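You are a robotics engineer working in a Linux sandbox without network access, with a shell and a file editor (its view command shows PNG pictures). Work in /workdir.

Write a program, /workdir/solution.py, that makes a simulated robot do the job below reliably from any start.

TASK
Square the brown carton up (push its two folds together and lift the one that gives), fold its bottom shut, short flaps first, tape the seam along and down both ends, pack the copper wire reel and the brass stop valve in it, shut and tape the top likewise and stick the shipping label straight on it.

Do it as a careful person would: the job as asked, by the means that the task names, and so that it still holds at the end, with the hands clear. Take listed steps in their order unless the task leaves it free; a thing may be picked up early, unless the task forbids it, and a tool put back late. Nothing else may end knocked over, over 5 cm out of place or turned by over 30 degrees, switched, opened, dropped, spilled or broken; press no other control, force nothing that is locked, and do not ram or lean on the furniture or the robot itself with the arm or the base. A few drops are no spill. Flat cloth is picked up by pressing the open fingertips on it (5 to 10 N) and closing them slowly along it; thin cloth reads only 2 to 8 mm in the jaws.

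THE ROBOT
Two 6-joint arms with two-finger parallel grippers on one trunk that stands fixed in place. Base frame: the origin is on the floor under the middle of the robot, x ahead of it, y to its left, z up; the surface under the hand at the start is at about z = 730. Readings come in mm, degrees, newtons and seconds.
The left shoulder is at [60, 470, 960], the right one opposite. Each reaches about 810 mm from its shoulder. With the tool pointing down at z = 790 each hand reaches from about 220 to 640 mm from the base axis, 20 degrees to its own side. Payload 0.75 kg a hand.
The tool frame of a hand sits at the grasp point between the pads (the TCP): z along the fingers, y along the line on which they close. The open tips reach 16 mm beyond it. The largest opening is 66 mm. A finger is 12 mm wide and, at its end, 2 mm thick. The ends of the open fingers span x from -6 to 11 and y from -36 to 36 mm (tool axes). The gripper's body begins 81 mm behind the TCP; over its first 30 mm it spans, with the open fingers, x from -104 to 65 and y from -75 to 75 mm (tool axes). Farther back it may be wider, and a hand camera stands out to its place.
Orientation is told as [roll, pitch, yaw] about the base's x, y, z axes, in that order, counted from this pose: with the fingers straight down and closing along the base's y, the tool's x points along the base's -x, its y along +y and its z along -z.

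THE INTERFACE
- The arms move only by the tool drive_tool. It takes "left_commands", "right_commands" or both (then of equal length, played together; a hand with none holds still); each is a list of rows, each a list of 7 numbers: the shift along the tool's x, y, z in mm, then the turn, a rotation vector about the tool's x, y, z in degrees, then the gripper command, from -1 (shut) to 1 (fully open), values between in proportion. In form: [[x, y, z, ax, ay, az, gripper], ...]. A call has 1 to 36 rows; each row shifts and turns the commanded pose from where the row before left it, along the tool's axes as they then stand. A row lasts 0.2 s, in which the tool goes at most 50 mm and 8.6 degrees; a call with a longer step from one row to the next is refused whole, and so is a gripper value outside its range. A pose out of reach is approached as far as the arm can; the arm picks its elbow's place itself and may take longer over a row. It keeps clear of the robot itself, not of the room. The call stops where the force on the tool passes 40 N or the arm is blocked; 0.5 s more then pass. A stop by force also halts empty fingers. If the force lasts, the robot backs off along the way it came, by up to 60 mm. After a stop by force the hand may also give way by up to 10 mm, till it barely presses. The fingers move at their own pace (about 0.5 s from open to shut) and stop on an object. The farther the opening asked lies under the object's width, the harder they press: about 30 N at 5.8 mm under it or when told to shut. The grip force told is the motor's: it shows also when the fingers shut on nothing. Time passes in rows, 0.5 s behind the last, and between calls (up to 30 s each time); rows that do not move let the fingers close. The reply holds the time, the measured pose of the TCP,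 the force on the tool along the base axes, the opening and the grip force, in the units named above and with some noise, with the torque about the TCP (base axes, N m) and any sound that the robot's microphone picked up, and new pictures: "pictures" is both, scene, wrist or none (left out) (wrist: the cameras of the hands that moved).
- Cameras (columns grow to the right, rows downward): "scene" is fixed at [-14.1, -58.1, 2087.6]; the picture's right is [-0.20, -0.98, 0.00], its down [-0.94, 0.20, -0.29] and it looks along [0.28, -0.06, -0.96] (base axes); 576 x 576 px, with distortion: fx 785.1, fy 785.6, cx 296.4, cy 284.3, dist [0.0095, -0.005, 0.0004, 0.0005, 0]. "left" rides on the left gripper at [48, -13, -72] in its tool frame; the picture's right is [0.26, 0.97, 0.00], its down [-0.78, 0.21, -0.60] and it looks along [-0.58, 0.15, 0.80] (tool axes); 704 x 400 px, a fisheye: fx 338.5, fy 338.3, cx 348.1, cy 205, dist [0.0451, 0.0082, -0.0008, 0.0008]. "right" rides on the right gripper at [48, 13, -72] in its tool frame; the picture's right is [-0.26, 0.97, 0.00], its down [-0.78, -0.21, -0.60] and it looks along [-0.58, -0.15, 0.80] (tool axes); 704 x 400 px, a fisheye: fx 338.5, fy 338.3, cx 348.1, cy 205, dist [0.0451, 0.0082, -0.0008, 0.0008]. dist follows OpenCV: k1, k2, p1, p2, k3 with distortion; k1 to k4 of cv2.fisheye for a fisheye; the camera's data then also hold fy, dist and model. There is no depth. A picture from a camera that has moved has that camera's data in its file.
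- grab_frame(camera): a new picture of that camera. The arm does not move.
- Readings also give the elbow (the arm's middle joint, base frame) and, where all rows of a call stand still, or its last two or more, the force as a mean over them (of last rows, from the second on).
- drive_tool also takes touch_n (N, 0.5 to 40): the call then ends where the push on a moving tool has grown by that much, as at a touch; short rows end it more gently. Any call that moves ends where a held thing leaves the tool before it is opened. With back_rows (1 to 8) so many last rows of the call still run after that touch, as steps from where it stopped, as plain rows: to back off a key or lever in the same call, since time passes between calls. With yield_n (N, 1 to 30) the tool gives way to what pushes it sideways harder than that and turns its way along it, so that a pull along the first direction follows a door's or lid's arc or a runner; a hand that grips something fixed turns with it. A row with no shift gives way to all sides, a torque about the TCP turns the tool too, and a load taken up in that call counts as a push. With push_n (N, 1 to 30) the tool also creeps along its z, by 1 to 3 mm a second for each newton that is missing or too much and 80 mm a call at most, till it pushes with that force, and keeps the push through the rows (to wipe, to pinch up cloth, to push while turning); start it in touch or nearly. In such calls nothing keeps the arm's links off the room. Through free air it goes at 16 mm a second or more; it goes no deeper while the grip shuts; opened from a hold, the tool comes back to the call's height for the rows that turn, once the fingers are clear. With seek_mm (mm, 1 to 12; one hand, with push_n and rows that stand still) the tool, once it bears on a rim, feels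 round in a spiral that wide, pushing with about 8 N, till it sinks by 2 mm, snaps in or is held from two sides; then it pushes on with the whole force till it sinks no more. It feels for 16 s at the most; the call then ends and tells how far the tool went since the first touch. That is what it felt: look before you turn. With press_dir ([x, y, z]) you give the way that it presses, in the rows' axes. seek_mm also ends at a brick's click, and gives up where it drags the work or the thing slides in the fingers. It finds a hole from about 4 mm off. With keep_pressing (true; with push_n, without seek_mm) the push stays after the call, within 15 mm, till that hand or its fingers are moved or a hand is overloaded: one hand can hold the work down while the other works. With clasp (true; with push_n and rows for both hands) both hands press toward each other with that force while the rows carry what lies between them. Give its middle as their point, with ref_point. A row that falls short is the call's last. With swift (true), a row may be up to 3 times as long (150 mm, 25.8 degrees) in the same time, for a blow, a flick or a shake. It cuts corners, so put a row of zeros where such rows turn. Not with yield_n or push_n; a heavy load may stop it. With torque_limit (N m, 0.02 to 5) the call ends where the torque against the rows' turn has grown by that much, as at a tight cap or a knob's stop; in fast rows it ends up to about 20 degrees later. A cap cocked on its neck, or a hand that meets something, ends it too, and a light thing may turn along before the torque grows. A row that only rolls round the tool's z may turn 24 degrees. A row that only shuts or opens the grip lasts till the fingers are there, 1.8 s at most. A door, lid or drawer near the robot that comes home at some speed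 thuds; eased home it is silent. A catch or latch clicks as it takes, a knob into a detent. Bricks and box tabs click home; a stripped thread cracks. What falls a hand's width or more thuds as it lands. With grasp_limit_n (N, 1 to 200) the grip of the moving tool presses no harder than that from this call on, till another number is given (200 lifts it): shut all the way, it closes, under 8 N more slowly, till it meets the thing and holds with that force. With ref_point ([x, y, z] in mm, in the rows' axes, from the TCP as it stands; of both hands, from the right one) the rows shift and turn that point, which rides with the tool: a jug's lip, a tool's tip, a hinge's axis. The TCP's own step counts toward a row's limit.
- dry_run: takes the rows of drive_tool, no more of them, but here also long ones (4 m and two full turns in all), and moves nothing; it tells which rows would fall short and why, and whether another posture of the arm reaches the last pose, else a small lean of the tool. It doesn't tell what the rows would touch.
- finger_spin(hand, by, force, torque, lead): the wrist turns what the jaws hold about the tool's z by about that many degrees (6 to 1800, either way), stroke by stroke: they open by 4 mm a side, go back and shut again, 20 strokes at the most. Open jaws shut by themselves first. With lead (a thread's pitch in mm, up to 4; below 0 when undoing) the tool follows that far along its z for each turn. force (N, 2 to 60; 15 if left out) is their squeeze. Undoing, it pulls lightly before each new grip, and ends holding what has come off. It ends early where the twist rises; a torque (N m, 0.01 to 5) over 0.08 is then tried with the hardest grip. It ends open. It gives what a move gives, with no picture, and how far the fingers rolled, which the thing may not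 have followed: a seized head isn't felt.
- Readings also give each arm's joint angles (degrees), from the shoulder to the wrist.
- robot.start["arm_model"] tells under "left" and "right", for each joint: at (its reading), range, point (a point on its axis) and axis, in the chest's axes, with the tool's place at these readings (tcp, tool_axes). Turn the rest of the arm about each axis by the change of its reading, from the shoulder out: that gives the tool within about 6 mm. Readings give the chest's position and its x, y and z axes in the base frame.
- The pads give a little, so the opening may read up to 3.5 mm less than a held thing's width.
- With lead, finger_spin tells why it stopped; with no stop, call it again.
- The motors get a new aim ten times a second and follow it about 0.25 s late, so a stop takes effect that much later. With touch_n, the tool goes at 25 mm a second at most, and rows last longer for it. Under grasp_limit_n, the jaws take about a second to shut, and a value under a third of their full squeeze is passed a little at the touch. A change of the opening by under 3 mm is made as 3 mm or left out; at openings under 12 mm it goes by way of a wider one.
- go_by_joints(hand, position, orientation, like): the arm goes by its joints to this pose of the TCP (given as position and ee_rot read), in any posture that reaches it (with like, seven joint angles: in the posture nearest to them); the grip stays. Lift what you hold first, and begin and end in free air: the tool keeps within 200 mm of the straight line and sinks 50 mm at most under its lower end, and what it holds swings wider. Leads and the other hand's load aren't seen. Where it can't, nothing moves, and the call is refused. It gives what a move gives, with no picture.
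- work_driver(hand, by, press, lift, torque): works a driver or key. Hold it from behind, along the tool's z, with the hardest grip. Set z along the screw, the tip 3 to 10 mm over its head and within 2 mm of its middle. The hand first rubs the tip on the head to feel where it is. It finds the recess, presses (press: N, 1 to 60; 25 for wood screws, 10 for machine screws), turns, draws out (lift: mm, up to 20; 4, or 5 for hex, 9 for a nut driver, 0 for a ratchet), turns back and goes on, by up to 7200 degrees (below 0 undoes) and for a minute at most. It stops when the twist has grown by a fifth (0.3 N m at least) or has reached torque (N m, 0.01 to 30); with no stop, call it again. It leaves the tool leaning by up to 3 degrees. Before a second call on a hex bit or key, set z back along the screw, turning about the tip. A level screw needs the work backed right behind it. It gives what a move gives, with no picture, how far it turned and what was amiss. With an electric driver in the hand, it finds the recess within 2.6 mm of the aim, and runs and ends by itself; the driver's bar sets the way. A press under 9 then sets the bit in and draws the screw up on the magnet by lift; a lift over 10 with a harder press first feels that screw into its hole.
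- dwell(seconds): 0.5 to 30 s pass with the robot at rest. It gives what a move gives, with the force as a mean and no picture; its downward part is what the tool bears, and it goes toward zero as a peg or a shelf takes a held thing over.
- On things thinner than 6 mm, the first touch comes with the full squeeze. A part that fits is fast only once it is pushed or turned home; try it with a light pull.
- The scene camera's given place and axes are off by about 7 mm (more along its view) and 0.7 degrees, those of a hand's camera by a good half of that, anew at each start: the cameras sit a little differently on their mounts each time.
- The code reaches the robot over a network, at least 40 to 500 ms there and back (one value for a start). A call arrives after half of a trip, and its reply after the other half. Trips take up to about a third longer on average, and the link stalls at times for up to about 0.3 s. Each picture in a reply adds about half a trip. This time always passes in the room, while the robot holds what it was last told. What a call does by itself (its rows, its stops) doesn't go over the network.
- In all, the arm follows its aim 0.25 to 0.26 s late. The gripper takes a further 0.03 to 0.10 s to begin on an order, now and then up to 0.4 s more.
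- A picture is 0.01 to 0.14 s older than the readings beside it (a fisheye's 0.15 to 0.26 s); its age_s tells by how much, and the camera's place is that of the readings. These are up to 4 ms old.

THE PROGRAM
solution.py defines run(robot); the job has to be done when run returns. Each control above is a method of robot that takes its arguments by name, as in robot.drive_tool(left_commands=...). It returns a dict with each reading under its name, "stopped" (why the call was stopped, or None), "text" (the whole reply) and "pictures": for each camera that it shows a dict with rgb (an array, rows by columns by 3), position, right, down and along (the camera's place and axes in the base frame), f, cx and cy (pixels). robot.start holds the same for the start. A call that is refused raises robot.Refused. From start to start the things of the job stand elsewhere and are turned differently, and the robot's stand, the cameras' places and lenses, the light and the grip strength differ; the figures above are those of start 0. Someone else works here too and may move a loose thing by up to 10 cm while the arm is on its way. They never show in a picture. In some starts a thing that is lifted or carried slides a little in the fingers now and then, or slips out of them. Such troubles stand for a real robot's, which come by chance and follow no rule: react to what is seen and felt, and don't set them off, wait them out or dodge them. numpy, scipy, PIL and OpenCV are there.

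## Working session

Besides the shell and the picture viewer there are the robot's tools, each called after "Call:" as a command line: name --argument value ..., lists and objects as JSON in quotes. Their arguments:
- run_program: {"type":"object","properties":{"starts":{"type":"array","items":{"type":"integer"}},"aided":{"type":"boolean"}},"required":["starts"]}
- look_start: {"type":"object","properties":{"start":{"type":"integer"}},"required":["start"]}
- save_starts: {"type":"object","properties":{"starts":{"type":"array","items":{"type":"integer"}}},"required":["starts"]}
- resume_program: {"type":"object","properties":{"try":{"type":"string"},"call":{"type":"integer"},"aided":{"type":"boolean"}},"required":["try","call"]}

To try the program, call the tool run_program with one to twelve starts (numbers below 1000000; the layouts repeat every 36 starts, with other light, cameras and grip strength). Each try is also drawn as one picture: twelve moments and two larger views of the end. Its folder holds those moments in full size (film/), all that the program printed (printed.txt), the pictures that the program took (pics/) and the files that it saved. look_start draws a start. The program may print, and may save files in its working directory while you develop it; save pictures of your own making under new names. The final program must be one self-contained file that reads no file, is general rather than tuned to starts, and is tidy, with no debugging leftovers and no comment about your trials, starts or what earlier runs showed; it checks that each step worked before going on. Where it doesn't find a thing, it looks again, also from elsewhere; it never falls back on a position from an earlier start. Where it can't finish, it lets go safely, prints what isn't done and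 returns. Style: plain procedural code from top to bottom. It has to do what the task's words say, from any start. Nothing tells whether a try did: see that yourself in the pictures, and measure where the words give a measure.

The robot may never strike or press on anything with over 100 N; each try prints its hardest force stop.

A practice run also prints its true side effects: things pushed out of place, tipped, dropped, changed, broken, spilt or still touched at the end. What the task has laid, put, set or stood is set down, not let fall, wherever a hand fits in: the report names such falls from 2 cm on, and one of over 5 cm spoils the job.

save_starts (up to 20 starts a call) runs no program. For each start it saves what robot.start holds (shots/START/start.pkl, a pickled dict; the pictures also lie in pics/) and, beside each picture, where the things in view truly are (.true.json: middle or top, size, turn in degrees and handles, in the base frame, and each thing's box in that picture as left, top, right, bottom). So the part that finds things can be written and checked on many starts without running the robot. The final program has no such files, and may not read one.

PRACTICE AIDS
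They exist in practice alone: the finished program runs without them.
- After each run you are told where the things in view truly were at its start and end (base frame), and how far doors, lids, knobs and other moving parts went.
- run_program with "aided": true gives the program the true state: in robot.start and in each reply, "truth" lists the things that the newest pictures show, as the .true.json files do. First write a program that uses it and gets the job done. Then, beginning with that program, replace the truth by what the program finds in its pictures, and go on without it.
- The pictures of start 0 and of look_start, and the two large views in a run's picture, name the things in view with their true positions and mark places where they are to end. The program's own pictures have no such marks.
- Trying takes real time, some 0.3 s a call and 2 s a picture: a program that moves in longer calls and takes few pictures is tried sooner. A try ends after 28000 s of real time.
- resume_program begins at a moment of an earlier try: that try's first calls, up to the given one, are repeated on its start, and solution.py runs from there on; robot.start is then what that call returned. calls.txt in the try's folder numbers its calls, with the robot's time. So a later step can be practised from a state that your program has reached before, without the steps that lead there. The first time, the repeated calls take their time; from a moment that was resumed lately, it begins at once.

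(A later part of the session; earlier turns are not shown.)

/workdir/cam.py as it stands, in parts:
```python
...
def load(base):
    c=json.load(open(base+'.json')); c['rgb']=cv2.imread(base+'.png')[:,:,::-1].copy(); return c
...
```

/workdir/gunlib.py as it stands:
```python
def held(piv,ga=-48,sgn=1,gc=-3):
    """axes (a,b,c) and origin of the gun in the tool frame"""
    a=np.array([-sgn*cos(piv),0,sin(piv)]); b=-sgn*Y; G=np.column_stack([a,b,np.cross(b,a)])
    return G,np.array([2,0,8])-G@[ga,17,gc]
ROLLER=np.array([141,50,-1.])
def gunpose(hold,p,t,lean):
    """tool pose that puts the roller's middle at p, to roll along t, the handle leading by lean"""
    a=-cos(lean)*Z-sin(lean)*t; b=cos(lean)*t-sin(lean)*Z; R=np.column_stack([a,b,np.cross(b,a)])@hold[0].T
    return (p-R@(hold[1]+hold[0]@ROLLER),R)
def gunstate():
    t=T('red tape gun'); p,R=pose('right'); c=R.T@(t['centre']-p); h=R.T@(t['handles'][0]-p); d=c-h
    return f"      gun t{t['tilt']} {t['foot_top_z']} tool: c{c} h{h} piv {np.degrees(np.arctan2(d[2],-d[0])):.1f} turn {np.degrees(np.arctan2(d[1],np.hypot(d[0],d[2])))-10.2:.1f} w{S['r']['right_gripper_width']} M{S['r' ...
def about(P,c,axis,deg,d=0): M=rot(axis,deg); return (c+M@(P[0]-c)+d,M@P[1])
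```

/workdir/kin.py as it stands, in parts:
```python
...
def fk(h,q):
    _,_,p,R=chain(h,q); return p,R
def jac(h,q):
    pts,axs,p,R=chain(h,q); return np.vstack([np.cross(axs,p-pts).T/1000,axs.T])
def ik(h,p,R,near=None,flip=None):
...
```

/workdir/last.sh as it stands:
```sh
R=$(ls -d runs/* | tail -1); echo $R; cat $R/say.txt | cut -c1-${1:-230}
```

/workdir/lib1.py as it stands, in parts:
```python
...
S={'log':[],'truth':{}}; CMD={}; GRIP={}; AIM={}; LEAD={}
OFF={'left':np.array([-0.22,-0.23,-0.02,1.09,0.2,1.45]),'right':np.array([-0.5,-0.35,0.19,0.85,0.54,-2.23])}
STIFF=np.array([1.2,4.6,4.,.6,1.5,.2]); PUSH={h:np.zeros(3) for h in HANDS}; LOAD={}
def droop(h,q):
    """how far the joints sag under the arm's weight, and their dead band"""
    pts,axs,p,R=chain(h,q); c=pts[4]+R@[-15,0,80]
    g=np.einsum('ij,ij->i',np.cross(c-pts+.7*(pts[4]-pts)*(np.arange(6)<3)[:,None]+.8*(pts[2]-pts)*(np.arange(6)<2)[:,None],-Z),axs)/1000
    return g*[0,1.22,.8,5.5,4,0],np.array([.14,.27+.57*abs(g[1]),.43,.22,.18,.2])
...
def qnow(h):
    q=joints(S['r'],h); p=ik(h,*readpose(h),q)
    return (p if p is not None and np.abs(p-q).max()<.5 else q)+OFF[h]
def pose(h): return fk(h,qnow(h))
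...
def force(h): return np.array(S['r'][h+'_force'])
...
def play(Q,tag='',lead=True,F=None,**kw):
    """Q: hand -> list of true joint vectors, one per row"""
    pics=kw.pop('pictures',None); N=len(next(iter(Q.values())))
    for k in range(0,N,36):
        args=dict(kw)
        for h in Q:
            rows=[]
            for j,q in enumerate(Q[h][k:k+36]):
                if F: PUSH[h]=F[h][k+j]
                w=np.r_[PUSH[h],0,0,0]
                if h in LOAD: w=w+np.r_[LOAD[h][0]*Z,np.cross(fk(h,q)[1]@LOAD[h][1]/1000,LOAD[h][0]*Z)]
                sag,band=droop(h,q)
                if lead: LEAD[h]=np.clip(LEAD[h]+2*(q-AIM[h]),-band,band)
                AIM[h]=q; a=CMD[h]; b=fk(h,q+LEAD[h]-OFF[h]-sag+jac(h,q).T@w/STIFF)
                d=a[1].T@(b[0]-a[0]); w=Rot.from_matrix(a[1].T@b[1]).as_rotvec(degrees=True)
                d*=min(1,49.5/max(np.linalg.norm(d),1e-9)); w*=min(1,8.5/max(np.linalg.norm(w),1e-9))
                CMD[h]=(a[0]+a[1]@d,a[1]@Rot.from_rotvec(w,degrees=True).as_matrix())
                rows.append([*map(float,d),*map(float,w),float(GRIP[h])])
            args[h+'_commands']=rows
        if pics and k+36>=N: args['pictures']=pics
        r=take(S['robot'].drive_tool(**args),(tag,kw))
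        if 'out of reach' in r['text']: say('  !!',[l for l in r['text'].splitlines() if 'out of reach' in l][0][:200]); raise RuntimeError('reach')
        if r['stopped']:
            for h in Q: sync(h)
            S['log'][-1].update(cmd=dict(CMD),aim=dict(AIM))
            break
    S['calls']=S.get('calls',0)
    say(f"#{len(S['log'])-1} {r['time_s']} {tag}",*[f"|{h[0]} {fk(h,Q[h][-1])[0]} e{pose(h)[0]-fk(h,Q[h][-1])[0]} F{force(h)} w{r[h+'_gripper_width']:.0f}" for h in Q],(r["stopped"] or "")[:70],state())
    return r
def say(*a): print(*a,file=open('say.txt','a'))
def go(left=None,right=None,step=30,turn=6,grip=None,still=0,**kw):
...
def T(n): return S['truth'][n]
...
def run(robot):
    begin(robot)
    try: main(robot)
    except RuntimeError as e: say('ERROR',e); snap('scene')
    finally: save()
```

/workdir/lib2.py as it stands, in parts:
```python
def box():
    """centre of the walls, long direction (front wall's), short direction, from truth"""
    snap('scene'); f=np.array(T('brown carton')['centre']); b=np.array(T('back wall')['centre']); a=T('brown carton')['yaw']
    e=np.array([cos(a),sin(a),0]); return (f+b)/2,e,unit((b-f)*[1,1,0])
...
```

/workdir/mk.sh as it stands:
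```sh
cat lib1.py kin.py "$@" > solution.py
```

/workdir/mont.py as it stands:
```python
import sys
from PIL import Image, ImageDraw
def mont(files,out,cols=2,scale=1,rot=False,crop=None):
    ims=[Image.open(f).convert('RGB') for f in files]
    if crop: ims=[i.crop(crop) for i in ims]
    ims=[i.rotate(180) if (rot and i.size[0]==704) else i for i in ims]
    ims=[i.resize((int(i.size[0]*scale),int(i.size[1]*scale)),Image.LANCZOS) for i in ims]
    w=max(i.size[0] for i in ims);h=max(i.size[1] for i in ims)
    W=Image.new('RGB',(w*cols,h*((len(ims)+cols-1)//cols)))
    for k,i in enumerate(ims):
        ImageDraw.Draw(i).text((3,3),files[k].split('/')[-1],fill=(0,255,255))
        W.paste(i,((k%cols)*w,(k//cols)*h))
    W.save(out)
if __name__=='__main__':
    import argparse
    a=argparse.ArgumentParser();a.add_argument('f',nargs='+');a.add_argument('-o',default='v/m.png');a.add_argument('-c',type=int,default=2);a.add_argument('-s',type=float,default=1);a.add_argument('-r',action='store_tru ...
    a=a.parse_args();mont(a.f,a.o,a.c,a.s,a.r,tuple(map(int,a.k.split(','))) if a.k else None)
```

Call:
resume_program --try "runs/039_start1" --call 107 --aided true

```text
start 1: the program ran to its end; ended at 245 s after 12 calls; force stops 0; side effects: carton right is still touched; carton gun is still touched; picture: runs/040_start1/film.png
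truly, at the start (base frame, mm): brown carton middle [470.0, 20.0, 732.0], turned -90.0 degrees; copper wire reel middle [317.0, 237.0, 749.0], turned 128.0 degrees; brown carton inside top [425.0, 20.0, 808.0], turned -90.0 degrees; brass stop valve middle [433.0, 316.0, 750.0], turned -51.0 degrees; shipping label middle [565.0, 255.0, 805.0], turned -90.0 degrees; brown carton front bottom flap middle [381.0, 20.0, 732.0], turned to 0.0 degrees (shut 90.0, open 0.0); brown carton left bottom flap middle [385.0, 55.0, 738.0], turned to 0.0 degrees (shut 90.0, open 0.0); brown carton back bottom flap middle [381.0, -130.0, 741.0], turned to 0.0 degrees (shut 90.0, open 0.0); brown carton left wall middle [470.0, 55.0, 738.0], turned to 2.0 degrees (shut 90.0, open 0.0); brown carton back wall middle [470.0, -130.0, 741.0], turned to 178.0 degrees (shut 90.0, open 0.0); terminal block middle [407.0, 433.0, 748.0], turned -90.0 degrees; terminal cover middle [531.0, 436.0, 751.0], turned -90.0 degrees; brown carton left top flap middle [555.0, 55.0, 738.0], turned to 0.0 degrees (shut 90.0, open 0.0); brown carton front top flap middle [559.0, 20.0, 732.0], turned to 0.0 degrees (shut 90.0, open 0.0); shaft cap middle [469.0, 475.0, 746.0], turned -90.0 degrees; label feeder middle [591.0, 255.0, 767.0], turned -90.0 degrees
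truly, at the end (base frame, mm): brown carton middle [274.0, -10.0, 887.0], turned -179.0 degrees; copper wire reel middle [317.0, 237.0, 749.0], turned 128.0 degrees; brown carton inside top [262.0, -86.0, 930.0], turned -179.0 degrees; brass stop valve middle [433.0, 316.0, 750.0], turned -51.0 degrees; shipping label middle [565.0, 255.0, 805.0], turned -90.0 degrees; red tape gun middle [243.0, -116.0, 1058.0], turned 5.0 degrees; brown carton front bottom flap middle [258.0, -47.0, 940.0], turned to 83.1 degrees (shut 90.0, open 0.0); brown carton back bottom flap middle [253.0, -134.0, 959.0], turned to 50.8 degrees (shut 90.0, open 0.0); brown carton left bottom flap middle [331.0, -85.0, 954.0], turned to 89.3 degrees (shut 90.0, open 0.0); brown carton left wall middle [382.0, -85.0, 920.0], turned to 89.6 degrees (shut 90.0, open 0.0); brown carton right bottom flap middle [190.0, -88.0, 911.0], turned to 89.2 degrees (shut 90.0, open 0.0); brown carton front top flap middle [300.0, -10.0, 802.0], turned to 0.1 degrees (shut 90.0, open 0.0); brown carton back wall middle [276.0, -163.0, 887.0], turned to 90.4 degrees (shut 90.0, open 0.0); brown carton left top flap middle [407.0, -85.0, 839.0], turned to 0.0 degrees (shut 90.0, open 0.0); brown carton right wall middle [168.0, -88.0, 854.0], turned to 89.6 degrees (shut 90.0, open 0.0); brown carton back top flap middle [302.0, -163.0, 803.0], turned to 0.5 degrees (shut 90.0, open 0.0)
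truly, parts that move: brown carton front bottom flap turns from 90 (shut) to 0 (open) degrees: 0 at the start, 0 to 83.4 on the way, 83.1 at the end; brown carton left bottom flap turns from 90 (shut) to 0 (open) degrees: 0 at the start, 0 to 90 on the way, 89.3 at the end; brown carton back bottom flap turns from 90 (shut) to 0 (open) degrees: 0 at the start, 0 to 90.3 on the way, 50.8 at the end; brown carton left wall turns from 90 (shut) to 0 (open) degrees: 2 at the start, 2 to 90 on the way, 89.6 at the end; brown carton back wall turns from 90 (shut) to 0 (open) degrees: 178 at the start, 90 to 178 on the way, 90.4 at the end; brown carton left top flap turns from 90 (shut) to 0 (open) degrees: 0 at the start, 0 to 0 on the way, 0 at the end; brown carton front top flap turns from 90 (shut) to 0 (open) degrees: 0 at the start, 0 to 8.5 on the way, 0.1 at the end; brown carton right bottom flap turns from 90 (shut) to 0 (open) degrees: 87.1 at the start, 87.1 to 90 on the way, 89.2 at the end
```

```bash
cd /workdir && sh last.sh
```

```text
runs/040_start1
resumed from /workdir/runs/039_start1/log.pkl
#2 218.7 (-135, -55, 15) |r [ 515.  -65. 1034.] e[ 1.  1. -3.] F[12.  5. -7.] w22  bb=90 fb=83 ft=8 lb=90 lw=90 rb=90 rton[385.   3. 856.]y-173t90 rw=90
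      gun t91 [833.0, 1162.0] tool: c[-39.  17.   1.] h[55.  1.  1.] piv -0.3 turn -0.0 w21.7 M[-0.08, 0.1, 0.19]
#3 220.3 (-126.5, -55, 15, 3) |r [ 506.  -66. 1034.] e[-3.  3. -4.] F[14.  5. -8.] w22  bb=90 fb=83 ft=8 lb=90 lw=90 rb=90 rton[385.   3. 856.]y-173t90 rw=90
      gun t90 [833.0, 1163.0] tool: c[-38.  18.   1.] h[55.  1.  1.] piv 0.1 turn 0.2 w21.7 M[0.01, -0.2, 0.02]
#4 222.3 (-126.5, -30, 18, 3) |r [ 497.  -67. 1058.] e[-3.  3. -4.] F[11.  5. -7.] w22  bb=90 fb=83 ft=8 lb=90 lw=90 rb=90 rton[385.   3. 856.]y-173t90 rw=90
      gun t90 [857.0, 1188.0] tool: c[-38.  17.   1.] h[55.  1.  0.] piv 0.5 turn -0.1 w21.7 M[0.01, -0.07, 0.12]
#5 224.5 (-126.5, 0, 22, 3) |r [ 485.  -68. 1085.] e[-4.  4. -2.] F[11.  4. -5.] w22  bb=90 fb=83 ft=8 lb=90 lw=90 rb=90 rton[385.   3. 856.]y-173t90 rw=90
      gun t90 [889.0, 1221.0] tool: c[-39.  18.   1.] h[55.  1.  1.] piv 0.4 turn -0.0 w21.7 M[0.11, 0.0, 0.07]
#6 227.3 (-114, 12.5, 30, 0, 6) |r [ 448.  -73. 1091.] e[  4.  -3. -13.] F[11.  5. -6.] w22  bb=90 fb=83 ft=8 lb=90 lw=90 rb=90 rton[385.   3. 856.]y-173t90 rw=90
      gun t89 [891.0, 1219.0] tool: c[-38.  18.   1.] h[55.  1.  0.] piv 0.6 turn 0.3 w21.7 M[0.04, -0.32, 0.1]
#7 230.7 (-80, 12.5, 40, 0, 8) |r [ 386.  -80. 1078.] e[ 13. -10. -13.] F[13.  4. -5.] w22  bb=90 fb=83 ft=8 lb=90 lw=90 rb=90 rton[385.   3. 856.]y-173t90 rw=90
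      gun t89 [902.0, 1202.0] tool: c[-38.  20.   1.] h[54. -2. -1.] piv 1.4 turn 3.6 w22.2 M[0.14, -0.74, 0.07]
#8 233.7  |l [322.  25. 984.] e[-1.  1. -2.] F[ 5. -6. -2.] w0  bb=53 fb=82 ft=2 lb=89 lw=89 rb=89 rton[366.   4. 856.]y-172t90 rw=89
#9 239.6 (0, 12.5, 55, 0, 8) |r [ 270.  -95. 1050.] e[  7.  -7. -10.] F[ 8.  2. -5.] w22  bb=51 fb=82 lb=89 lw=90 rb=89 rton[286.  -2. 856.]y-175t90 rw=90
      gun t90 [902.0, 1168.0] tool: c[-38.  18.   1.] h[55. -2. -1.] piv 1.8 turn 2.0 w21.9 M[0.11, -0.31, 0.05]
#11 244.7 (100, 12.5, 55, 0, 8) |r [ 170. -107. 1050.] e[ 28. -11.  -0.] F[14. -1.  0.] w26  bb=51 fb=83 lb=89 lw=90 rb=89 rton[274. -10. 887.]y-179t90 rw=90
      gun t94 [962.0, 1154.0] tool: c[-37.  27.   0.] h[ 50. -12.  -2.] piv 1.5 turn 14.0 w25.5 M[0.13, -1.56, -0.48]
```

```bash
cd /workdir && ls runs/040_start1/pics | grep png; python3 mont.py runs/040_start1/pics/*_scene.png -c 4 -k 250,130,576,430 -s 1.15
```

```text
143_right.png
143_scene.png
144_scene.png
145_right.png
145_scene.png
146_right.png
146_scene.png
147_right.png
147_scene.png
148_right.png
148_scene.png
149_right.png
149_scene.png
150_right.png
150_scene.png
151_left.png
151_scene.png
152_right.png
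152_scene.png
153_left.png
154_right.png
154_scene.png
155_left.png
```

View /workdir/v/m.png

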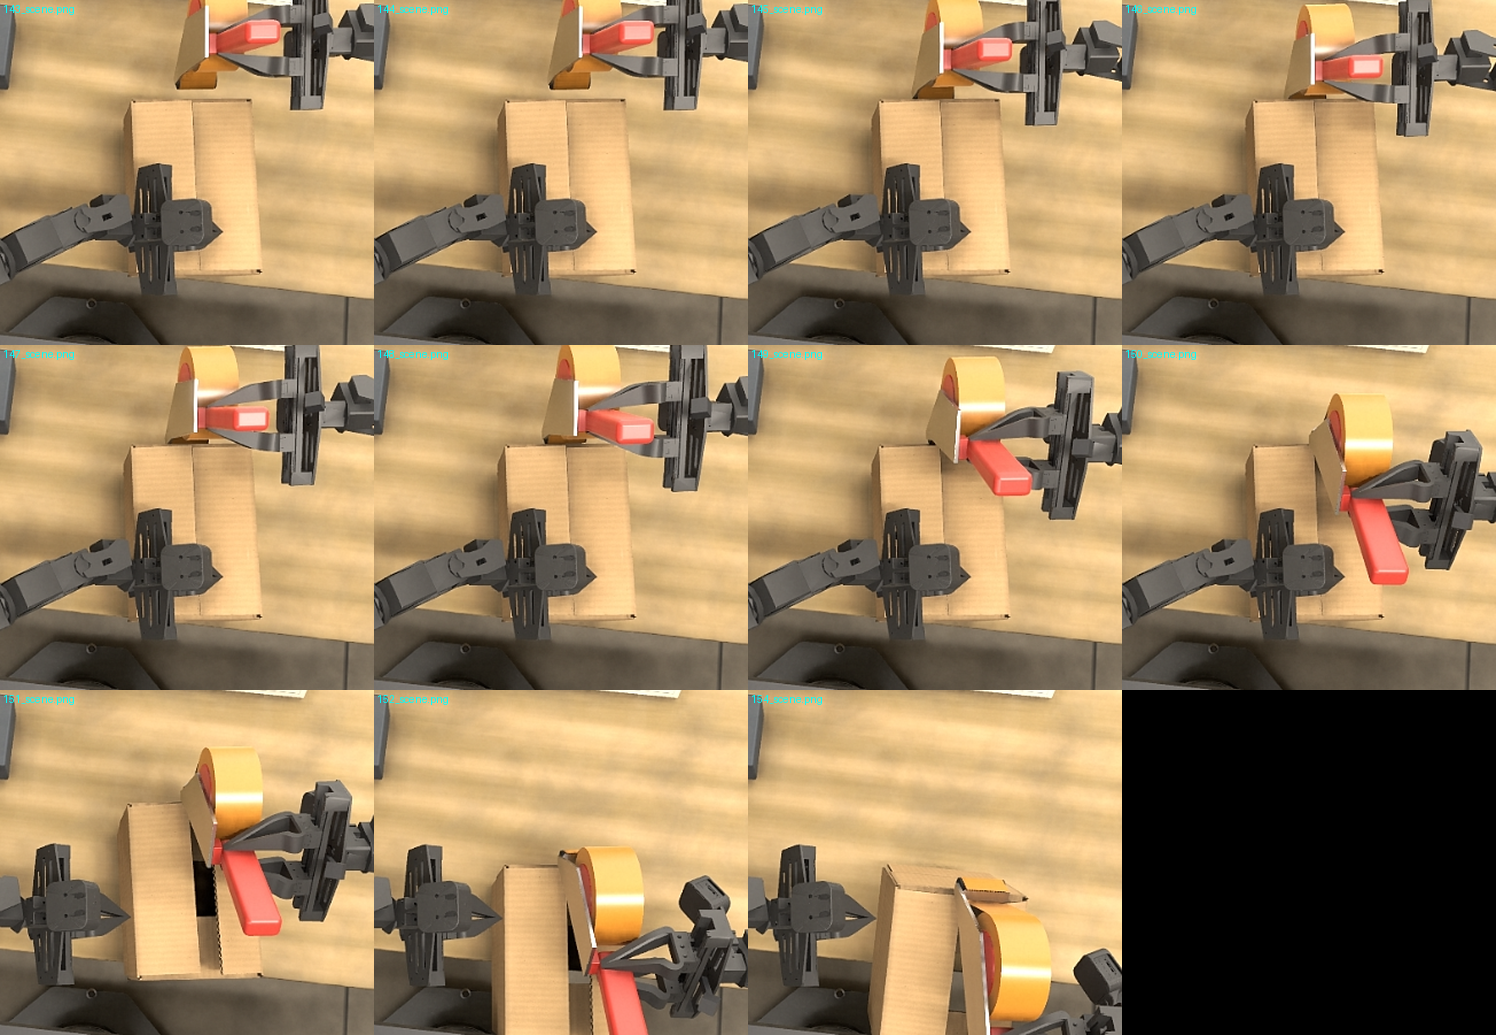

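```bash
cd /workdir && cat > t.py <<'E'
for f in('lib1','kin'): exec(open(f+'.py').read())
np.set_printoptions(precision=2,suppress=True,linewidth=170)
for run in('036_start1','036_start2'):
  L=pickle.load(open(f'runs/{run}/log.pkl','rb'))
  for h in HANDS:
    Tq=[];M=[];G=[];q0=None
    for r in L[1:]:
        S['r']=r;q=qnow(h)
        if r['what'] and q0 is not None: Tq.append(jac(h,q).T@np.r_[r[h+'_force'],r[h+'_ft_torque']]);M.append(q-q0);G.append(droop(h,q)[0])
        q0=q
    Tq,M,G=map(np.array,(Tq,M,G));ok=np.abs(M)>1
    co=np.array([np.linalg.lstsq(np.c_[np.sign(M[:,j]),G[:,j],np.ones(len(M))][ok[:,j]],Tq[ok[:,j],j],rcond=None)[0] for j in range(6)])
    res=[(np.c_[np.sign(M[:,j]),G[:,j],np.ones(len(M))]@co[j]-Tq[:,j])[ok[:,j]].std() for j in range(6)]
    print(run,h,'std',Tq.std(0),'sign',co[:,0],'g',co[:,1],'res',np.array(res))
A=[];B=[]
for run in('037_start1','038_start1','039_start1','040_start1'):
  for r in pickle.load(open(f'runs/{run}/log.pkl','rb'))[3:]:
    if not r['what'] or r['stopped'] or run[:3]=='037' and r['time_s']>150: continue
    for h in HANDS:
        S['r']=r;q=qnow(h);c=ik(h,*r['cmd'][h],q);A.append(q-OFF[h]-c-droop(h,q)[0]);B.append(jac(h,q).T@np.r_[r[h+'_force'],r[h+'_ft_torque']])
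A,B=np.array(A),np.array(B)
for j in range(6): k=np.polyfit(A[:,j],B[:,j],1);print(j,k,'res',(np.polyval(k,A[:,j])-B[:,j]).std().round(2),'range',A[:,j].min().round(1),A[:,j].max().round(1))
E
python3 t.py
```

```text
036_start1 left std [0.48 0.61 1.51 0.21 1.   0.03] sign [ 0.01 -0.18 -1.48  0.01  0.21  0.  ] g [ 0.    0.67 -4.71  0.22  0.16  0.  ] res [0.47 0.51 0.6  0.21 1.01 0.04]
036_start1 right std [0.53 0.57 1.48 0.22 0.93 0.04] sign [ 0.02 -0.09 -1.46 -0.05  0.28 -0.01] g [0.   0.51 0.4  0.05 0.47 0.  ] res [0.53 0.45 0.49 0.22 0.91 0.04]
036_start2 left std [0.44 0.57 1.46 0.2  0.92 0.03] sign [-0.08 -0.19 -1.46 -0.01  0.25 -0.01] g [ 0.    0.93 -2.31  0.17  0.58  0.  ] res [0.38 0.45 0.53 0.2  0.91 0.03]
036_start2 right std [0.59 0.57 1.76 0.25 1.11 0.04] sign [-0.08 -0.07 -1.88 -0.05  0.31 -0.  ] g [ 0.    0.53 -3.07  0.15 -0.15  0.  ] res [0.61 0.51 0.48 0.24 1.1  0.04]
0 [1.21 0.12] res 0.8 range -7.2 0.5
1 [3.29 0.23] res 1.99 range -2.9 1.8
2 [ 3.43 -1.06] res 1.21 range -1.9 1.8
3 [ 0.77 -0.13] res 0.44 range -1.7 2.4
4 [1.03 0.09] res 1.07 range -0.8 0.8
5 [0.18 0.03] res 0.09 range -7.7 1.4
```

```bash
cd /workdir
cat >> lib1.py <<'E'
def felt(h,at=(2,0,16)):
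    """force on the tool at a point of it, from how far the joints yield"""
    q=qnow(h); p,R=fk(h,q); sag,band=droop(h,q); J=jac(h,q); tau=STIFF*(q-OFF[h]-ik(h,*CMD[h],q)-sag)
    lever=lambda v:J[:3]+np.cross(J[3:].T,R@v/1000).T
    if h in LOAD: tau=tau+lever(LOAD[h][1]).T@Z*LOAD[h][0]
    w=1/(STIFF*(band+.15)); A=lever(np.array(at,float)).T*w[:,None]
    return np.linalg.solve(A.T@A+np.eye(3)/400,A.T@(tau*w))
E
python3 - <<'E'
s=open('/workdir/lib1.py').read()
s=s.replace("STIFF=np.array([1.2,4.6,4.,.6,1.5,.2])","STIFF=np.array([1.2,4.2,3.8,.7,1.3,.19]); AT={}")
s=s.replace("w=np.r_[PUSH[h],0,0,0]","w=np.r_[PUSH[h],np.cross(fk(h,q)[1]@AT.get(h,[2,0,16])/1000,PUSH[h])]")
s=s.replace("F{force(h)} w","f{np.array2string(felt(h,AT.get(h,(2,0,16))),precision=1)} w")
open('/workdir/lib1.py','w').write(s)
E
cat > e27.py <<'E'
def main(robot):
    O,e,s=box(); h='right'
    if e[0]<0: e=-e
    t=-e; l=np.cross(Z,e); hold=held(0,-38,1,-3); top=O*[1,1,0]+909*Z; AT[h]=hold[1]+hold[0]@ROLLER
    W=lambda s,z,lean,ft=0,fz=0:(*gunpose(hold,top+s*t+z*Z,t,lean),ft*t-fz*Z)
    def do(*ways,**k):
        r=go(right=[W(*w) for w in ways],step=k.pop('step',5),turn=3,pictures=k.pop('pictures','scene'),tag=str(ways[-1]),**k);p,R=pose(h);d=p+R@AT[h]-top;say(gunstate(),'roller',np.array([d@t,d@l,d[2]]))
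        x=[u for u in r['text'].splitlines() if 'sound' in u.lower() or 'hear' in u.lower()]
        if x: say(x)
    do((-135,-55,10))
    do((-126.5,-55,10,2),still=2)
    do((-126.5,-55,10,5),still=4)
    do((-126.5,-15,10,5))
    do((-126.5,-15,10,0),(-150,10,10))
    do((-150,50,30),step=10)
    do((-90,30,30),step=10)
    do((-90,12.5,30,0,4))
    do((-90,12.5,30,0,12),still=4)
    do((-50,12.5,30,0,12))
    do((-50,12.5,30),(-50,50,30))
    do((-50,70,55),step=10)
E
sh mk.sh lib2.py col.py gunlib.py e27.py && python3 fake.py 039_start1 -1
```

```text
FAKE
25
lines; last:
#13 239.2 (-50, 70, 55) |r [ 319.  -89. 1108.] e[-3. -2. 22.] f[-5.3 -5.6  7.2] w0  bb=90 fb=83 ft=8 lb=90 lw=90 rb=90 rton[385.   3. 856.]y-173t90 rw=90
      gun t91 [841.0, 1170.0] tool: c[-273.   26.  -15.] h[-193.   77.  -13.] piv -0.9 turn -42.9 w0.0 M[-0.19, 0.11, -0.04] roller [-53.   3.  99.]
```

Call:
resume_program --try "runs/039_start1" --call 107 --aided true

```text
start 1: the program ran to its end; ended at 243 s after 13 calls; force stops 1, the hardest at 40 N; side effects: carton back bottom is still touched; carton gun is still touched; picture: runs/041_start1/film.png
truly, at the start (base frame, mm): brown carton middle [470.0, 20.0, 732.0], turned -90.0 degrees; copper wire reel middle [317.0, 237.0, 749.0], turned 128.0 degrees; brown carton inside top [425.0, 20.0, 808.0], turned -90.0 degrees; brass stop valve middle [433.0, 316.0, 750.0], turned -51.0 degrees; shipping label middle [565.0, 255.0, 805.0], turned -90.0 degrees; brown carton front bottom flap middle [381.0, 20.0, 732.0], turned to 0.0 degrees (shut 90.0, open 0.0); brown carton left bottom flap middle [385.0, 55.0, 738.0], turned to 0.0 degrees (shut 90.0, open 0.0); brown carton back bottom flap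 middle [381.0, -130.0, 741.0], turned to 0.0 degrees (shut 90.0, open 0.0); brown carton left wall middle [470.0, 55.0, 738.0], turned to 2.0 degrees (shut 90.0, open 0.0); brown carton back wall middle [470.0, -130.0, 741.0], turned to 178.0 degrees (shut 90.0, open 0.0); terminal block middle [407.0, 433.0, 748.0], turned -90.0 degrees; terminal cover middle [531.0, 436.0, 751.0], turned -90.0 degrees; brown carton left top flap middle [555.0, 55.0, 738.0], turned to 0.0 degrees (shut 90.0, open 0.0); brown carton front top flap middle [559.0, 20.0, 732.0], turned to 0.0 degrees (shut 90.0, open 0.0); shaft cap middle [469.0, 475.0, 746.0], turned -90.0 degrees; label feeder middle [591.0, 255.0, 767.0], turned -90.0 degrees
truly, at the end (base frame, mm): brown carton middle [385.0, 0.0, 856.0], turned -173.0 degrees; copper wire reel middle [317.0, 237.0, 749.0], turned 128.0 degrees; brown carton inside top [394.0, -77.0, 901.0], turned -173.0 degrees; brass stop valve middle [433.0, 316.0, 750.0], turned -51.0 degrees; shipping label middle [565.0, 255.0, 805.0], turned -90.0 degrees; brown carton right bottom flap middle [321.0, -86.0, 903.0], turned to 89.7 degrees (shut 90.0, open 0.0); red tape gun middle [366.0, -86.0, 1101.0], turned 7.0 degrees; brown carton back bottom flap middle [399.0, -115.0, 907.0], turned to 90.0 degrees (shut 90.0, open 0.0); brown carton front bottom flap middle [389.0, -38.0, 907.0], turned to 90.0 degrees (shut 90.0, open 0.0); brown carton right wall middle [283.0, -91.0, 856.0], turned to 89.7 degrees (shut 90.0, open 0.0); brown carton back wall middle [403.0, -153.0, 856.0], turned to 90.3 degrees (shut 90.0, open 0.0); brown carton left bottom flap middle [467.0, -68.0, 903.0], turned to 89.7 degrees (shut 90.0, open 0.0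); brown carton right top flap middle [283.0, -90.0, 772.0], turned to -0.0 degrees (shut 90.0, open 0.0); brown carton left wall middle [505.0, -63.0, 856.0], turned to 89.7 degrees (shut 90.0, open 0.0); brown carton front top flap middle [385.0, -2.0, 768.0], turned to 2.1 degrees (shut 90.0, open 0.0)
truly, parts that move: brown carton front bottom flap turns from 90 (shut) to 0 (open) degrees: 0 at the start, 0 to 90.3 on the way, 90 at the end; brown carton left bottom flap turns from 90 (shut) to 0 (open) degrees: 0 at the start, 0 to 90 on the way, 89.7 at the end; brown carton back bottom flap turns from 90 (shut) to 0 (open) degrees: 0 at the start, 0 to 90.3 on the way, 90 at the end; brown carton left wall turns from 90 (shut) to 0 (open) degrees: 2 at the start, 2 to 89.8 on the way, 89.7 at the end; brown carton back wall turns from 90 (shut) to 0 (open) degrees: 178 at the start, 90.2 to 178 on the way, 90.3 at the end; brown carton left top flap turns from 90 (shut) to 0 (open) degrees: 0 at the start, 0 to 0 on the way, 0 at the end; brown carton front top flap turns from 90 (shut) to 0 (open) degrees: 0 at the start, 0 to 8.2 on the way, 2.1 at the end; brown carton right bottom flap turns from 90 (shut) to 0 (open) degrees: 90 at the start, 89.6 to 90 on the way, 89.7 at the end
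```

```bash
cd /workdir && sh last.sh 170; python3 mont.py $(ls -d runs/* | tail -1)/pics/*_scene.png -c 5 -k 290,130,530,380 -s 1.2
```

```text
runs/041_start1
resumed from /workdir/runs/039_start1/log.pkl
#2 218.2 (-135, -55, 10) |r [ 530.  -63. 1034.] e[ 0. -0.  2.] f[-0.4 -0.8  0.8] w22  bb=90 fb=83 ft=8 lb=90 lw=90 rb=90 rton[385.   3. 856.]y-173t90 rw=90
      gun t90 [839.0, 1163.0] tool: c[-38.  18.   1.] h[55.  1.  0.] piv 0.5 turn -0.3 w21.7 M[-0.03, 0.08, 0.16] roller [-134.    1.  -53.]
#3 219.8 (-126.5, -55, 10, 2) |r [ 522.  -64. 1034.] e[ 0.  1. -3.] f[2.  0.1 0.9] w22  bb=90 fb=83 ft=8 lb=90 lw=90 rb=90 rton[385.   3. 856.]y-173t90 rw=90
      gun t90 [835.0, 1158.0] tool: c[-39.  18.   1.] h[55.  1.  0.] piv 0.4 turn -0.0 w21.7 M[-0.07, -0.28, -0.05] roller [-125.    2.  -58.]
#4 221.6 (-126.5, -55, 10, 5) |r [ 522.  -64. 1034.] e[-1.  1. -2.] f[4.5 0.3 1.2] w22  bb=90 fb=83 ft=8 lb=90 lw=90 rb=90 rton[385.   3. 856.]y-173t90 rw=90
      gun t90 [835.0, 1159.0] tool: c[-38.  19.   2.] h[55.  0.  1.] piv 0.1 turn 1.1 w21.7 M[-0.08, -0.6, -0.1] roller [-123.    2.  -57.]
#5 223.9 (-126.5, -15, 10, 5) |r [ 522.  -64. 1074.] e[-3.  2. -4.] f[4.9 1.  1.1] w22  bb=90 fb=83 ft=8 lb=90 lw=90 rb=90 rton[385.   3. 856.]y-173t90 rw=90
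      gun t90 [873.0, 1198.0] tool: c[-38.  19.   1.] h[55.  0.  0.] piv 0.2 turn 1.2 w21.7 M[0.21, -0.59, 0.06] roller [-121.    3.  -19.]
['heard: rip']
#6 226.5 (-150, 10, 10) |r [ 545.  -61. 1099.] e[-0. -1.  2.] f[0.3 0.4 1.3] w22  bb=90 fb=83 ft=8 lb=90 lw=90 rb=90 rton[385.   3. 856.]y-173t90 rw=90
      gun t90 [904.0, 1228.0] tool: c[-38.  18.   1.] h[55.  0.  1.] piv 0.4 turn 0.6 w21.7 M[0.08, 0.17, -0.14] roller [-148.   -1.   12.]
#7 228.0 (-150, 50, 30) |r [ 484.  -68. 1129.] e[ 46.  10. -72.] f[0.4 0.3 4.1] w22 stopped in row 5 (right hand): the force on the tool passed its limit  bb=89 fb=83 ft=
      gun t89 [859.0, 1185.0] tool: c[-39.  19.   1.] h[55.  1.  1.] piv 0.5 turn 0.4 w21.7 M[0.04, 0.13, -0.11] roller [-139.   -0.  -32.]
['heard: snap']
#8 231.2 (-90, 30, 30) |r [ 425.  -76. 1109.] e[2. 0. 1.] f[-0.7 -1.3  3.2] w22  bb=88 bt=1 fb=82 ft=6 lb=90 lw=90 rb=90 rton[385.   1. 856.]y-173t90 rw=90
      gun t91 [921.0, 1250.0] tool: c[-38.  19.   1.] h[55.  1.  1.] piv 0.4 turn 0.6 w21.7 M[-0.06, 0.19, 0.17] roller [-93.   2.  31.]
#9 232.7 (-90, 12.5, 30, 0, 4) |r [ 425.  -76. 1091.] e[ 3. -0.  3.] f[-0.1 -1.1  6.7] w22  bb=88 bt=2 fb=88 ft=5 lb=90 lw=90 rb=90 rton[385.   1. 856.]y-173t90 rw=90
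      gun t91 [906.0, 1234.0] tool: c[-39.  18.   1.] h[55.  1.  1.] piv -0.1 turn -0.2 w21.7 M[-0.16, -0.12, -0.15] roller [-95.   1.  17.]
['heard: rip']
#10 234.9 (-90, 12.5, 30, 0, 12) |r [ 425.  -76. 1091.] e[-0.  2. -2.] f[ 1.1  1.4 12.4] w22  bb=90 bt=2 fb=90 ft=5 lb=90 lw=90 rb=90 rton[385.   1. 856.]y-173t90 rw=90
      gun t90 [903.0, 1230.0] tool: c[-38.  18.   1.] h[55.  0.  1.] piv -0.3 turn 0.8 w21.7 M[0.13, -0.58, -0.1] roller [-93.   4.  12.]
#11 237.4 (-50, 12.5, 30, 0, 12) |r [ 385.  -81. 1091.] e[ 5. -3. -5.] f[ 2.4  0.4 10.6] w22  bb=90 bt=3 fb=90 ft=4 lb=90 lw=90 rb=90 rton[385.  -1. 856.]y-173t90 rw=90
      gun t89 [903.0, 1227.0] tool: c[-38.  20.   0.] h[55. -2.  0.] piv -0.1 turn 3.0 w22.1 M[0.22, -0.73, 0.18] roller [-60.  -5.  10.]
['heard: rip']
#12 240.6 (-50, 50, 30) |r [ 385.  -81. 1129.] e[1. 0. 0.] f[-0.4 -0.6  5.1] w22  bb=90 bt=2 fb=90 ft=2 lb=90 lw=90 rb=90 rton[385.   0. 856.]y-173t90 rw=90
      gun t91 [941.0, 1269.0] tool: c[-39.  19.  -0.] h[55.  1.  1.] piv -0.5 turn 0.5 w21.7 M[0.11, 0.25, 0.13] roller [-52.   3.  51.]
#13 243.2 (-50, 70, 55) |r [ 319.  -89. 1108.] e[ 5. -2.  1.] f[-4.5 -6.5  7.2] w22  bb=90 bt=2 fb=90 ft=2 lb=90 lw=90 rb=90 rton[385.   0. 856.]y-173t90 rw=90
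      gun t91 [963.0, 1240.0] tool: c[-39.  17.  -0.] h[55.  1.  0.] piv -0.2 turn -0.2 w21.7 M[-0.01, 0.17, 0.13] roller [-57.  -2.  73.]
```

```bash
cd /workdir && python3 -c "
import pickle
L=pickle.load(open('runs/041_start1/log.pkl','rb'))
for i in (5,7,9,11): print(i,[l for l in L[i]['text'].splitlines() if not l.startswith(('left_','right_','chest','truth'))][:8])
"|cut -c1-900
```

```text
5 ['time_s: 223.9', "right joints allow a turn about the tool's z of: [100.0, -240.0]", 'heard: rip']
7 ['time_s: 228.0', "right joints allow a turn about the tool's z of: [110.0, -240.0]", 'heard: snap', 'stops so far: 1, the hardest at 40 N', 'stopped in row 5 (right hand): the force on the tool passed its limit at 40 N (the readings are from after the stop); the commanded pose is now the measured one']
9 ['time_s: 232.7', "right joints allow a turn about the tool's z of: [140.0, -210.0]", 'heard: rip', 'stops so far: 1, the hardest at 40 N']
11 ['time_s: 237.4', "right joints allow a turn about the tool's z of: [140.0, -200.0]", 'heard: rip', 'stops so far: 1, the hardest at 40 N']
```

View /workdir/v/m.png

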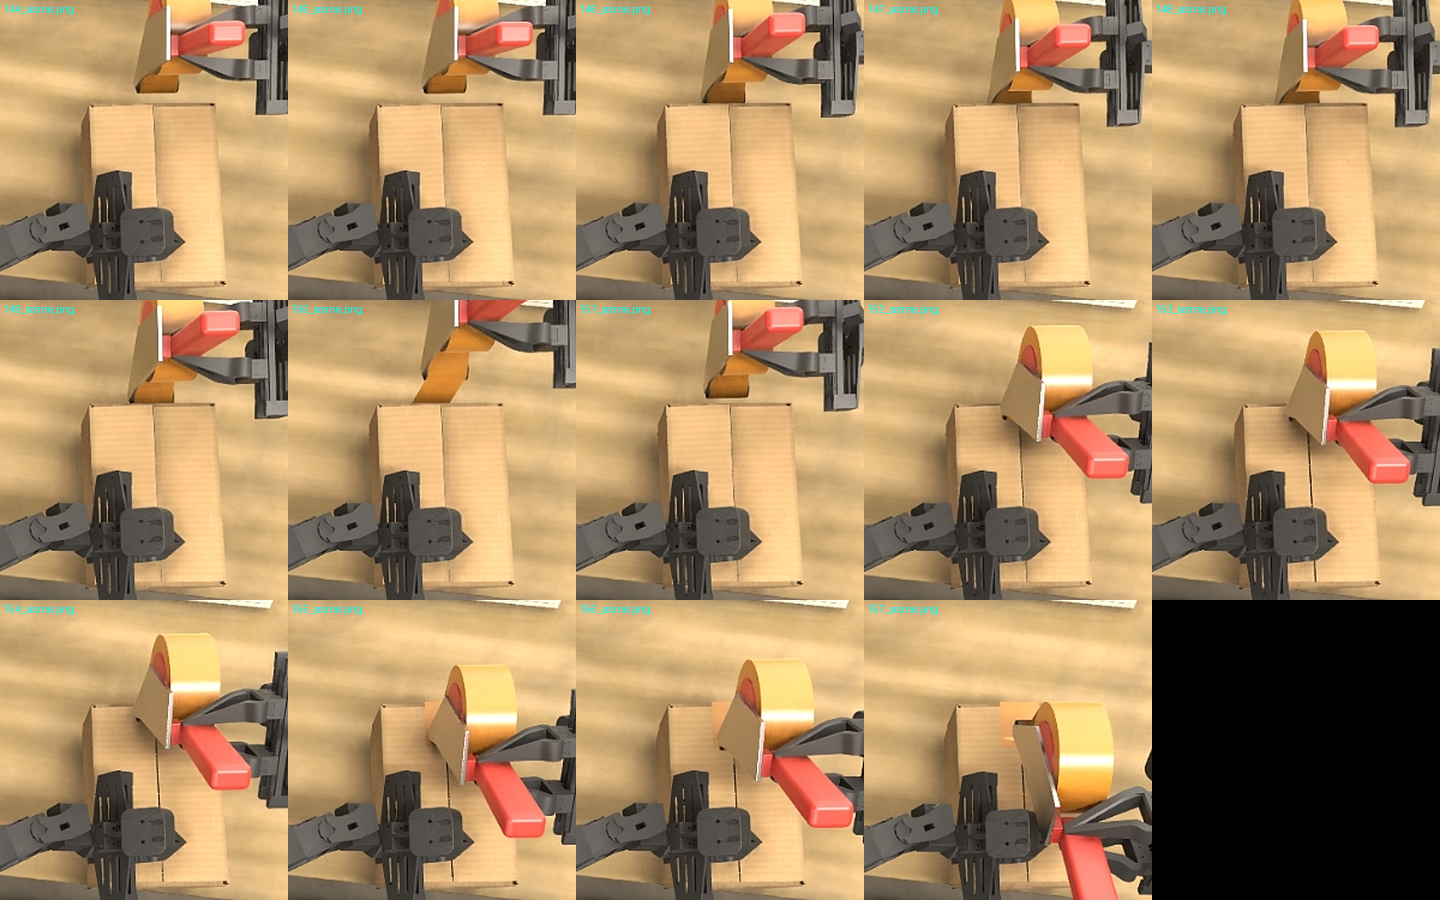

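```bash
cd /workdir
cat > t.py <<'E'
for f in('lib1','kin'): exec(open(f+'.py').read())
np.set_printoptions(precision=1,suppress=True,linewidth=170)
for r in pickle.load(open('runs/041_start1/log.pkl','rb'))[2:]:
    h='right';S['r']=r;q=qnow(h);print(r['time_s'],q,np.array(r['right_force']),np.array(r['right_ft_torque']),np.linalg.svd(jac(h,q))[1][-1].round(3),r['left_force'])
E
python3 t.py
```

```text
218.2 [22.8 44.6 64.1 95.4 75.2 61. ] [-9.3 -4.  -2.8] [-0.   0.1  0.2] 0.106 [-0.7, -2.2, 21.0]
219.8 [23.2 43.2 67.9 96.2 75.  58.5] [13.6  5.8 -7.2] [-0.1 -0.3 -0.1] 0.113 [-0.2, -2.6, 21.5]
221.6 [23.2 43.1 67.9 96.2 75.2 58.9] [12.6  2.8 -8.5] [-0.1 -0.6 -0.1] 0.113 [-1.3, -0.7, 21.9]
223.9 [23.4 40.3 65.3 94.6 74.7 64.7] [ 6.7  0.6 -9.1] [ 0.2 -0.6  0.1] 0.108 [-0.9, -1.4, 21.3]
226.5 [22.3 44.1 52.4 92.1 74.6 73.5] [-11.3  -3.4  -5.1] [ 0.1  0.2 -0.1] 0.084 [-1.3, -1.6, 21.9]
228.0 [23.3 43.2 61.5 92.7 74.  64.3] [-8.  -4.8 -5.3] [ 0.   0.1 -0.1] 0.101 [1.1, -2.7, 3.1]
231.2 [26.6 20.1 92.2 98.4 72.1 36.1] [ 8.2  4.  -5.4] [-0.1  0.2  0.2] 0.153 [-0.1, -0.7, 2.6]
232.7 [26.5 21.2 93.6 99.2 72.4 32.7] [-2.3 -1.6  4.6] [-0.2 -0.1 -0.1] 0.156 [0.1, 0.1, 0.1]
234.9 [27.  21.6 93.9 99.1 72.4 31.9] [-0.4  0.4 13.7] [ 0.1 -0.6 -0.1] 0.156 [0.2, -0.7, 0.4]
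237.4 [ 28.1  15.3 103.8 100.4  71.   27.3] [5.8 1.5 5.6] [ 0.2 -0.7  0.2] 0.169 [0.6, 0.3, 0.4]
240.6 [ 28.6  12.1 100.4  99.5  70.5  35.4] [ 1.6 -0.6 -7.6] [0.1 0.2 0.1] 0.164 [0.1, 0.0, -0.5]
243.2 [ 32.2   3.8 116.4 104.6  68.5   1.1] [ 7.8  3.3 -4.8] [-0.   0.2  0.1] 0.18 [-0.2, -0.1, -1.4]
```

```bash
cd /workdir && cat >> gunlib.py <<'E'
def taper(top,t,hold):
    h='right'; l=np.cross(t,Z); AT[h]=hold[1]+hold[0]@ROLLER
    W=lambda s,z,lean,ft=0,fz=0,y=0:(*gunpose(hold,top+s*t+z*Z+y*l,t,lean),ft*t-fz*Z)
    def do(*ways,**k):
        r=go(right=[W(*w) for w in ways],step=k.pop('step',5),turn=3,pictures=k.pop('pictures','scene'),tag=str(ways[-1]),**k);p,R=pose(h);d=p+R@AT[h]-top
        say(gunstate().split('piv')[1].split('M')[0],'roller',np.array([d@t,d@l,d[2]]),force(h),[u for u in r['text'].splitlines() if 'heard' in u])
    return do
E
cat > e28.py <<'E'
def main(robot):
    O,e,s=box()
    if e[0]<0: e=-e
    do=taper(O*[1,1,0]+909*Z,-e,held(0,-38,1,-3))
    for k in range(1,9): do((-150,10+5*k,10+2.5*k),step=3)
    do((-130,50,30));do((-90,40,30));do((-90,12.5,30,0,8));do((-60,12.5,30,0,8));do((-60,60,55))
E
sh mk.sh lib2.py col.py gunlib.py e28.py && python3 fake.py 041_start1 6; sed -n 111,114p runs/041_start1/calls.txt
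```

```text
FAKE
27
lines; last:
#14 246.2 (-60, 60, 55) |r [ 329.  -88. 1098.] e[-3. -2. 22.] f[-5.2 -5.4  7.1] w0  bb=90 fb=83 ft=8 lb=90 lw=90 rb=90 rton[385.   3. 856.]y-173t90 rw=90
 -2.0 turn -47.7 w0.0  roller [-63.   3.  89.] [-11.  -3.  -5.] []
111 221.6 s drive_tool
112 223.9 s drive_tool
113 226.5 s drive_tool
114 228.0 s drive_tool
```

Call:
resume_program --try "runs/041_start1" --call 113 --aided true

```text
start 1: the program ran to its end; ended at 250 s after 14 calls; force stops 0; side effects: carton back bottom is still touched; carton gun is still touched; picture: runs/042_start1/film.png
truly, at the start (base frame, mm): brown carton middle [470.0, 20.0, 732.0], turned -90.0 degrees; copper wire reel middle [317.0, 237.0, 749.0], turned 128.0 degrees; brown carton inside top [425.0, 20.0, 808.0], turned -90.0 degrees; brass stop valve middle [433.0, 316.0, 750.0], turned -51.0 degrees; shipping label middle [565.0, 255.0, 805.0], turned -90.0 degrees; brown carton front bottom flap middle [381.0, 20.0, 732.0], turned to 0.0 degrees (shut 90.0, open 0.0); brown carton left bottom flap middle [385.0, 55.0, 738.0], turned to 0.0 degrees (shut 90.0, open 0.0); brown carton back bottom flap middle [381.0, -130.0, 741.0], turned to 0.0 degrees (shut 90.0, open 0.0); brown carton left wall middle [470.0, 55.0, 738.0], turned to 2.0 degrees (shut 90.0, open 0.0); brown carton back wall middle [470.0, -130.0, 741.0], turned to 178.0 degrees (shut 90.0, open 0.0); terminal block middle [407.0, 433.0, 748.0], turned -90.0 degrees; terminal cover middle [531.0, 436.0, 751.0], turned -90.0 degrees; brown carton left top flap middle [555.0, 55.0, 738.0], turned to 0.0 degrees (shut 90.0, open 0.0); brown carton front top flap middle [559.0, 20.0, 732.0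], turned to 0.0 degrees (shut 90.0, open 0.0); shaft cap middle [469.0, 475.0, 746.0], turned -90.0 degrees; label feeder middle [591.0, 255.0, 767.0], turned -90.0 degrees
truly, at the end (base frame, mm): brown carton middle [385.0, -1.0, 856.0], turned -173.0 degrees; copper wire reel middle [317.0, 237.0, 749.0], turned 128.0 degrees; brown carton inside top [395.0, -77.0, 901.0], turned -173.0 degrees; brass stop valve middle [433.0, 316.0, 750.0], turned -51.0 degrees; shipping label middle [565.0, 255.0, 805.0], turned -90.0 degrees; brown carton right bottom flap middle [321.0, -87.0, 902.0], turned to 91.0 degrees (shut 90.0, open 0.0); red tape gun middle [376.0, -85.0, 1088.0], turned 6.0 degrees; brown carton back bottom flap middle [399.0, -116.0, 907.0], turned to 90.4 degrees (shut 90.0, open 0.0); brown carton front bottom flap middle [390.0, -39.0, 907.0], turned to 90.3 degrees (shut 90.0, open 0.0); brown carton right wall middle [283.0, -91.0, 856.0], turned to 89.6 degrees (shut 90.0, open 0.0); brown carton back wall middle [403.0, -154.0, 856.0], turned to 90.4 degrees (shut 90.0, open 0.0); brown carton left bottom flap middle [467.0, -68.0, 902.0], turned to 90.9 degrees (shut 90.0, open 0.0); brown carton right top flap middle [283.0, -91.0, 771.0], turned to -0.0 degrees (shut 90.0, open 0.0); brown carton left wall middle [505.0, -64.0, 856.0], turned to 89.6 degrees (shut 90.0, open 0.0); brown carton front top flap middle [386.0, -5.0, 768.0], turned to 5.0 degrees (shut 90.0, open 0.0)
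truly, parts that move: brown carton front bottom flap turns from 90 (shut) to 0 (open) degrees: 0 at the start, 0 to 90.4 on the way, 90.3 at the end; brown carton left bottom flap turns from 90 (shut) to 0 (open) degrees: 0 at the start, 0 to 90.9 on the way, 90.9 at the end; brown carton back bottom flap turns from 90 (shut) to 0 (open) degrees: 0 at the start, 0 to 90.4 on the way, 90.4 at the end; brown carton left wall turns from 90 (shut) to 0 (open) degrees: 2 at the start, 2 to 89.6 on the way, 89.6 at the end; brown carton back wall turns from 90 (shut) to 0 (open) degrees: 178 at the start, 90.4 to 178 on the way, 90.4 at the end; brown carton left top flap turns from 90 (shut) to 0 (open) degrees: 0 at the start, 0 to 0 on the way, 0 at the end; brown carton front top flap turns from 90 (shut) to 0 (open) degrees: 0 at the start, 0 to 6.3 on the way, 5 at the end; brown carton right bottom flap turns from 90 (shut) to 0 (open) degrees: 90 at the start, 90 to 91 on the way, 91 at the end
```

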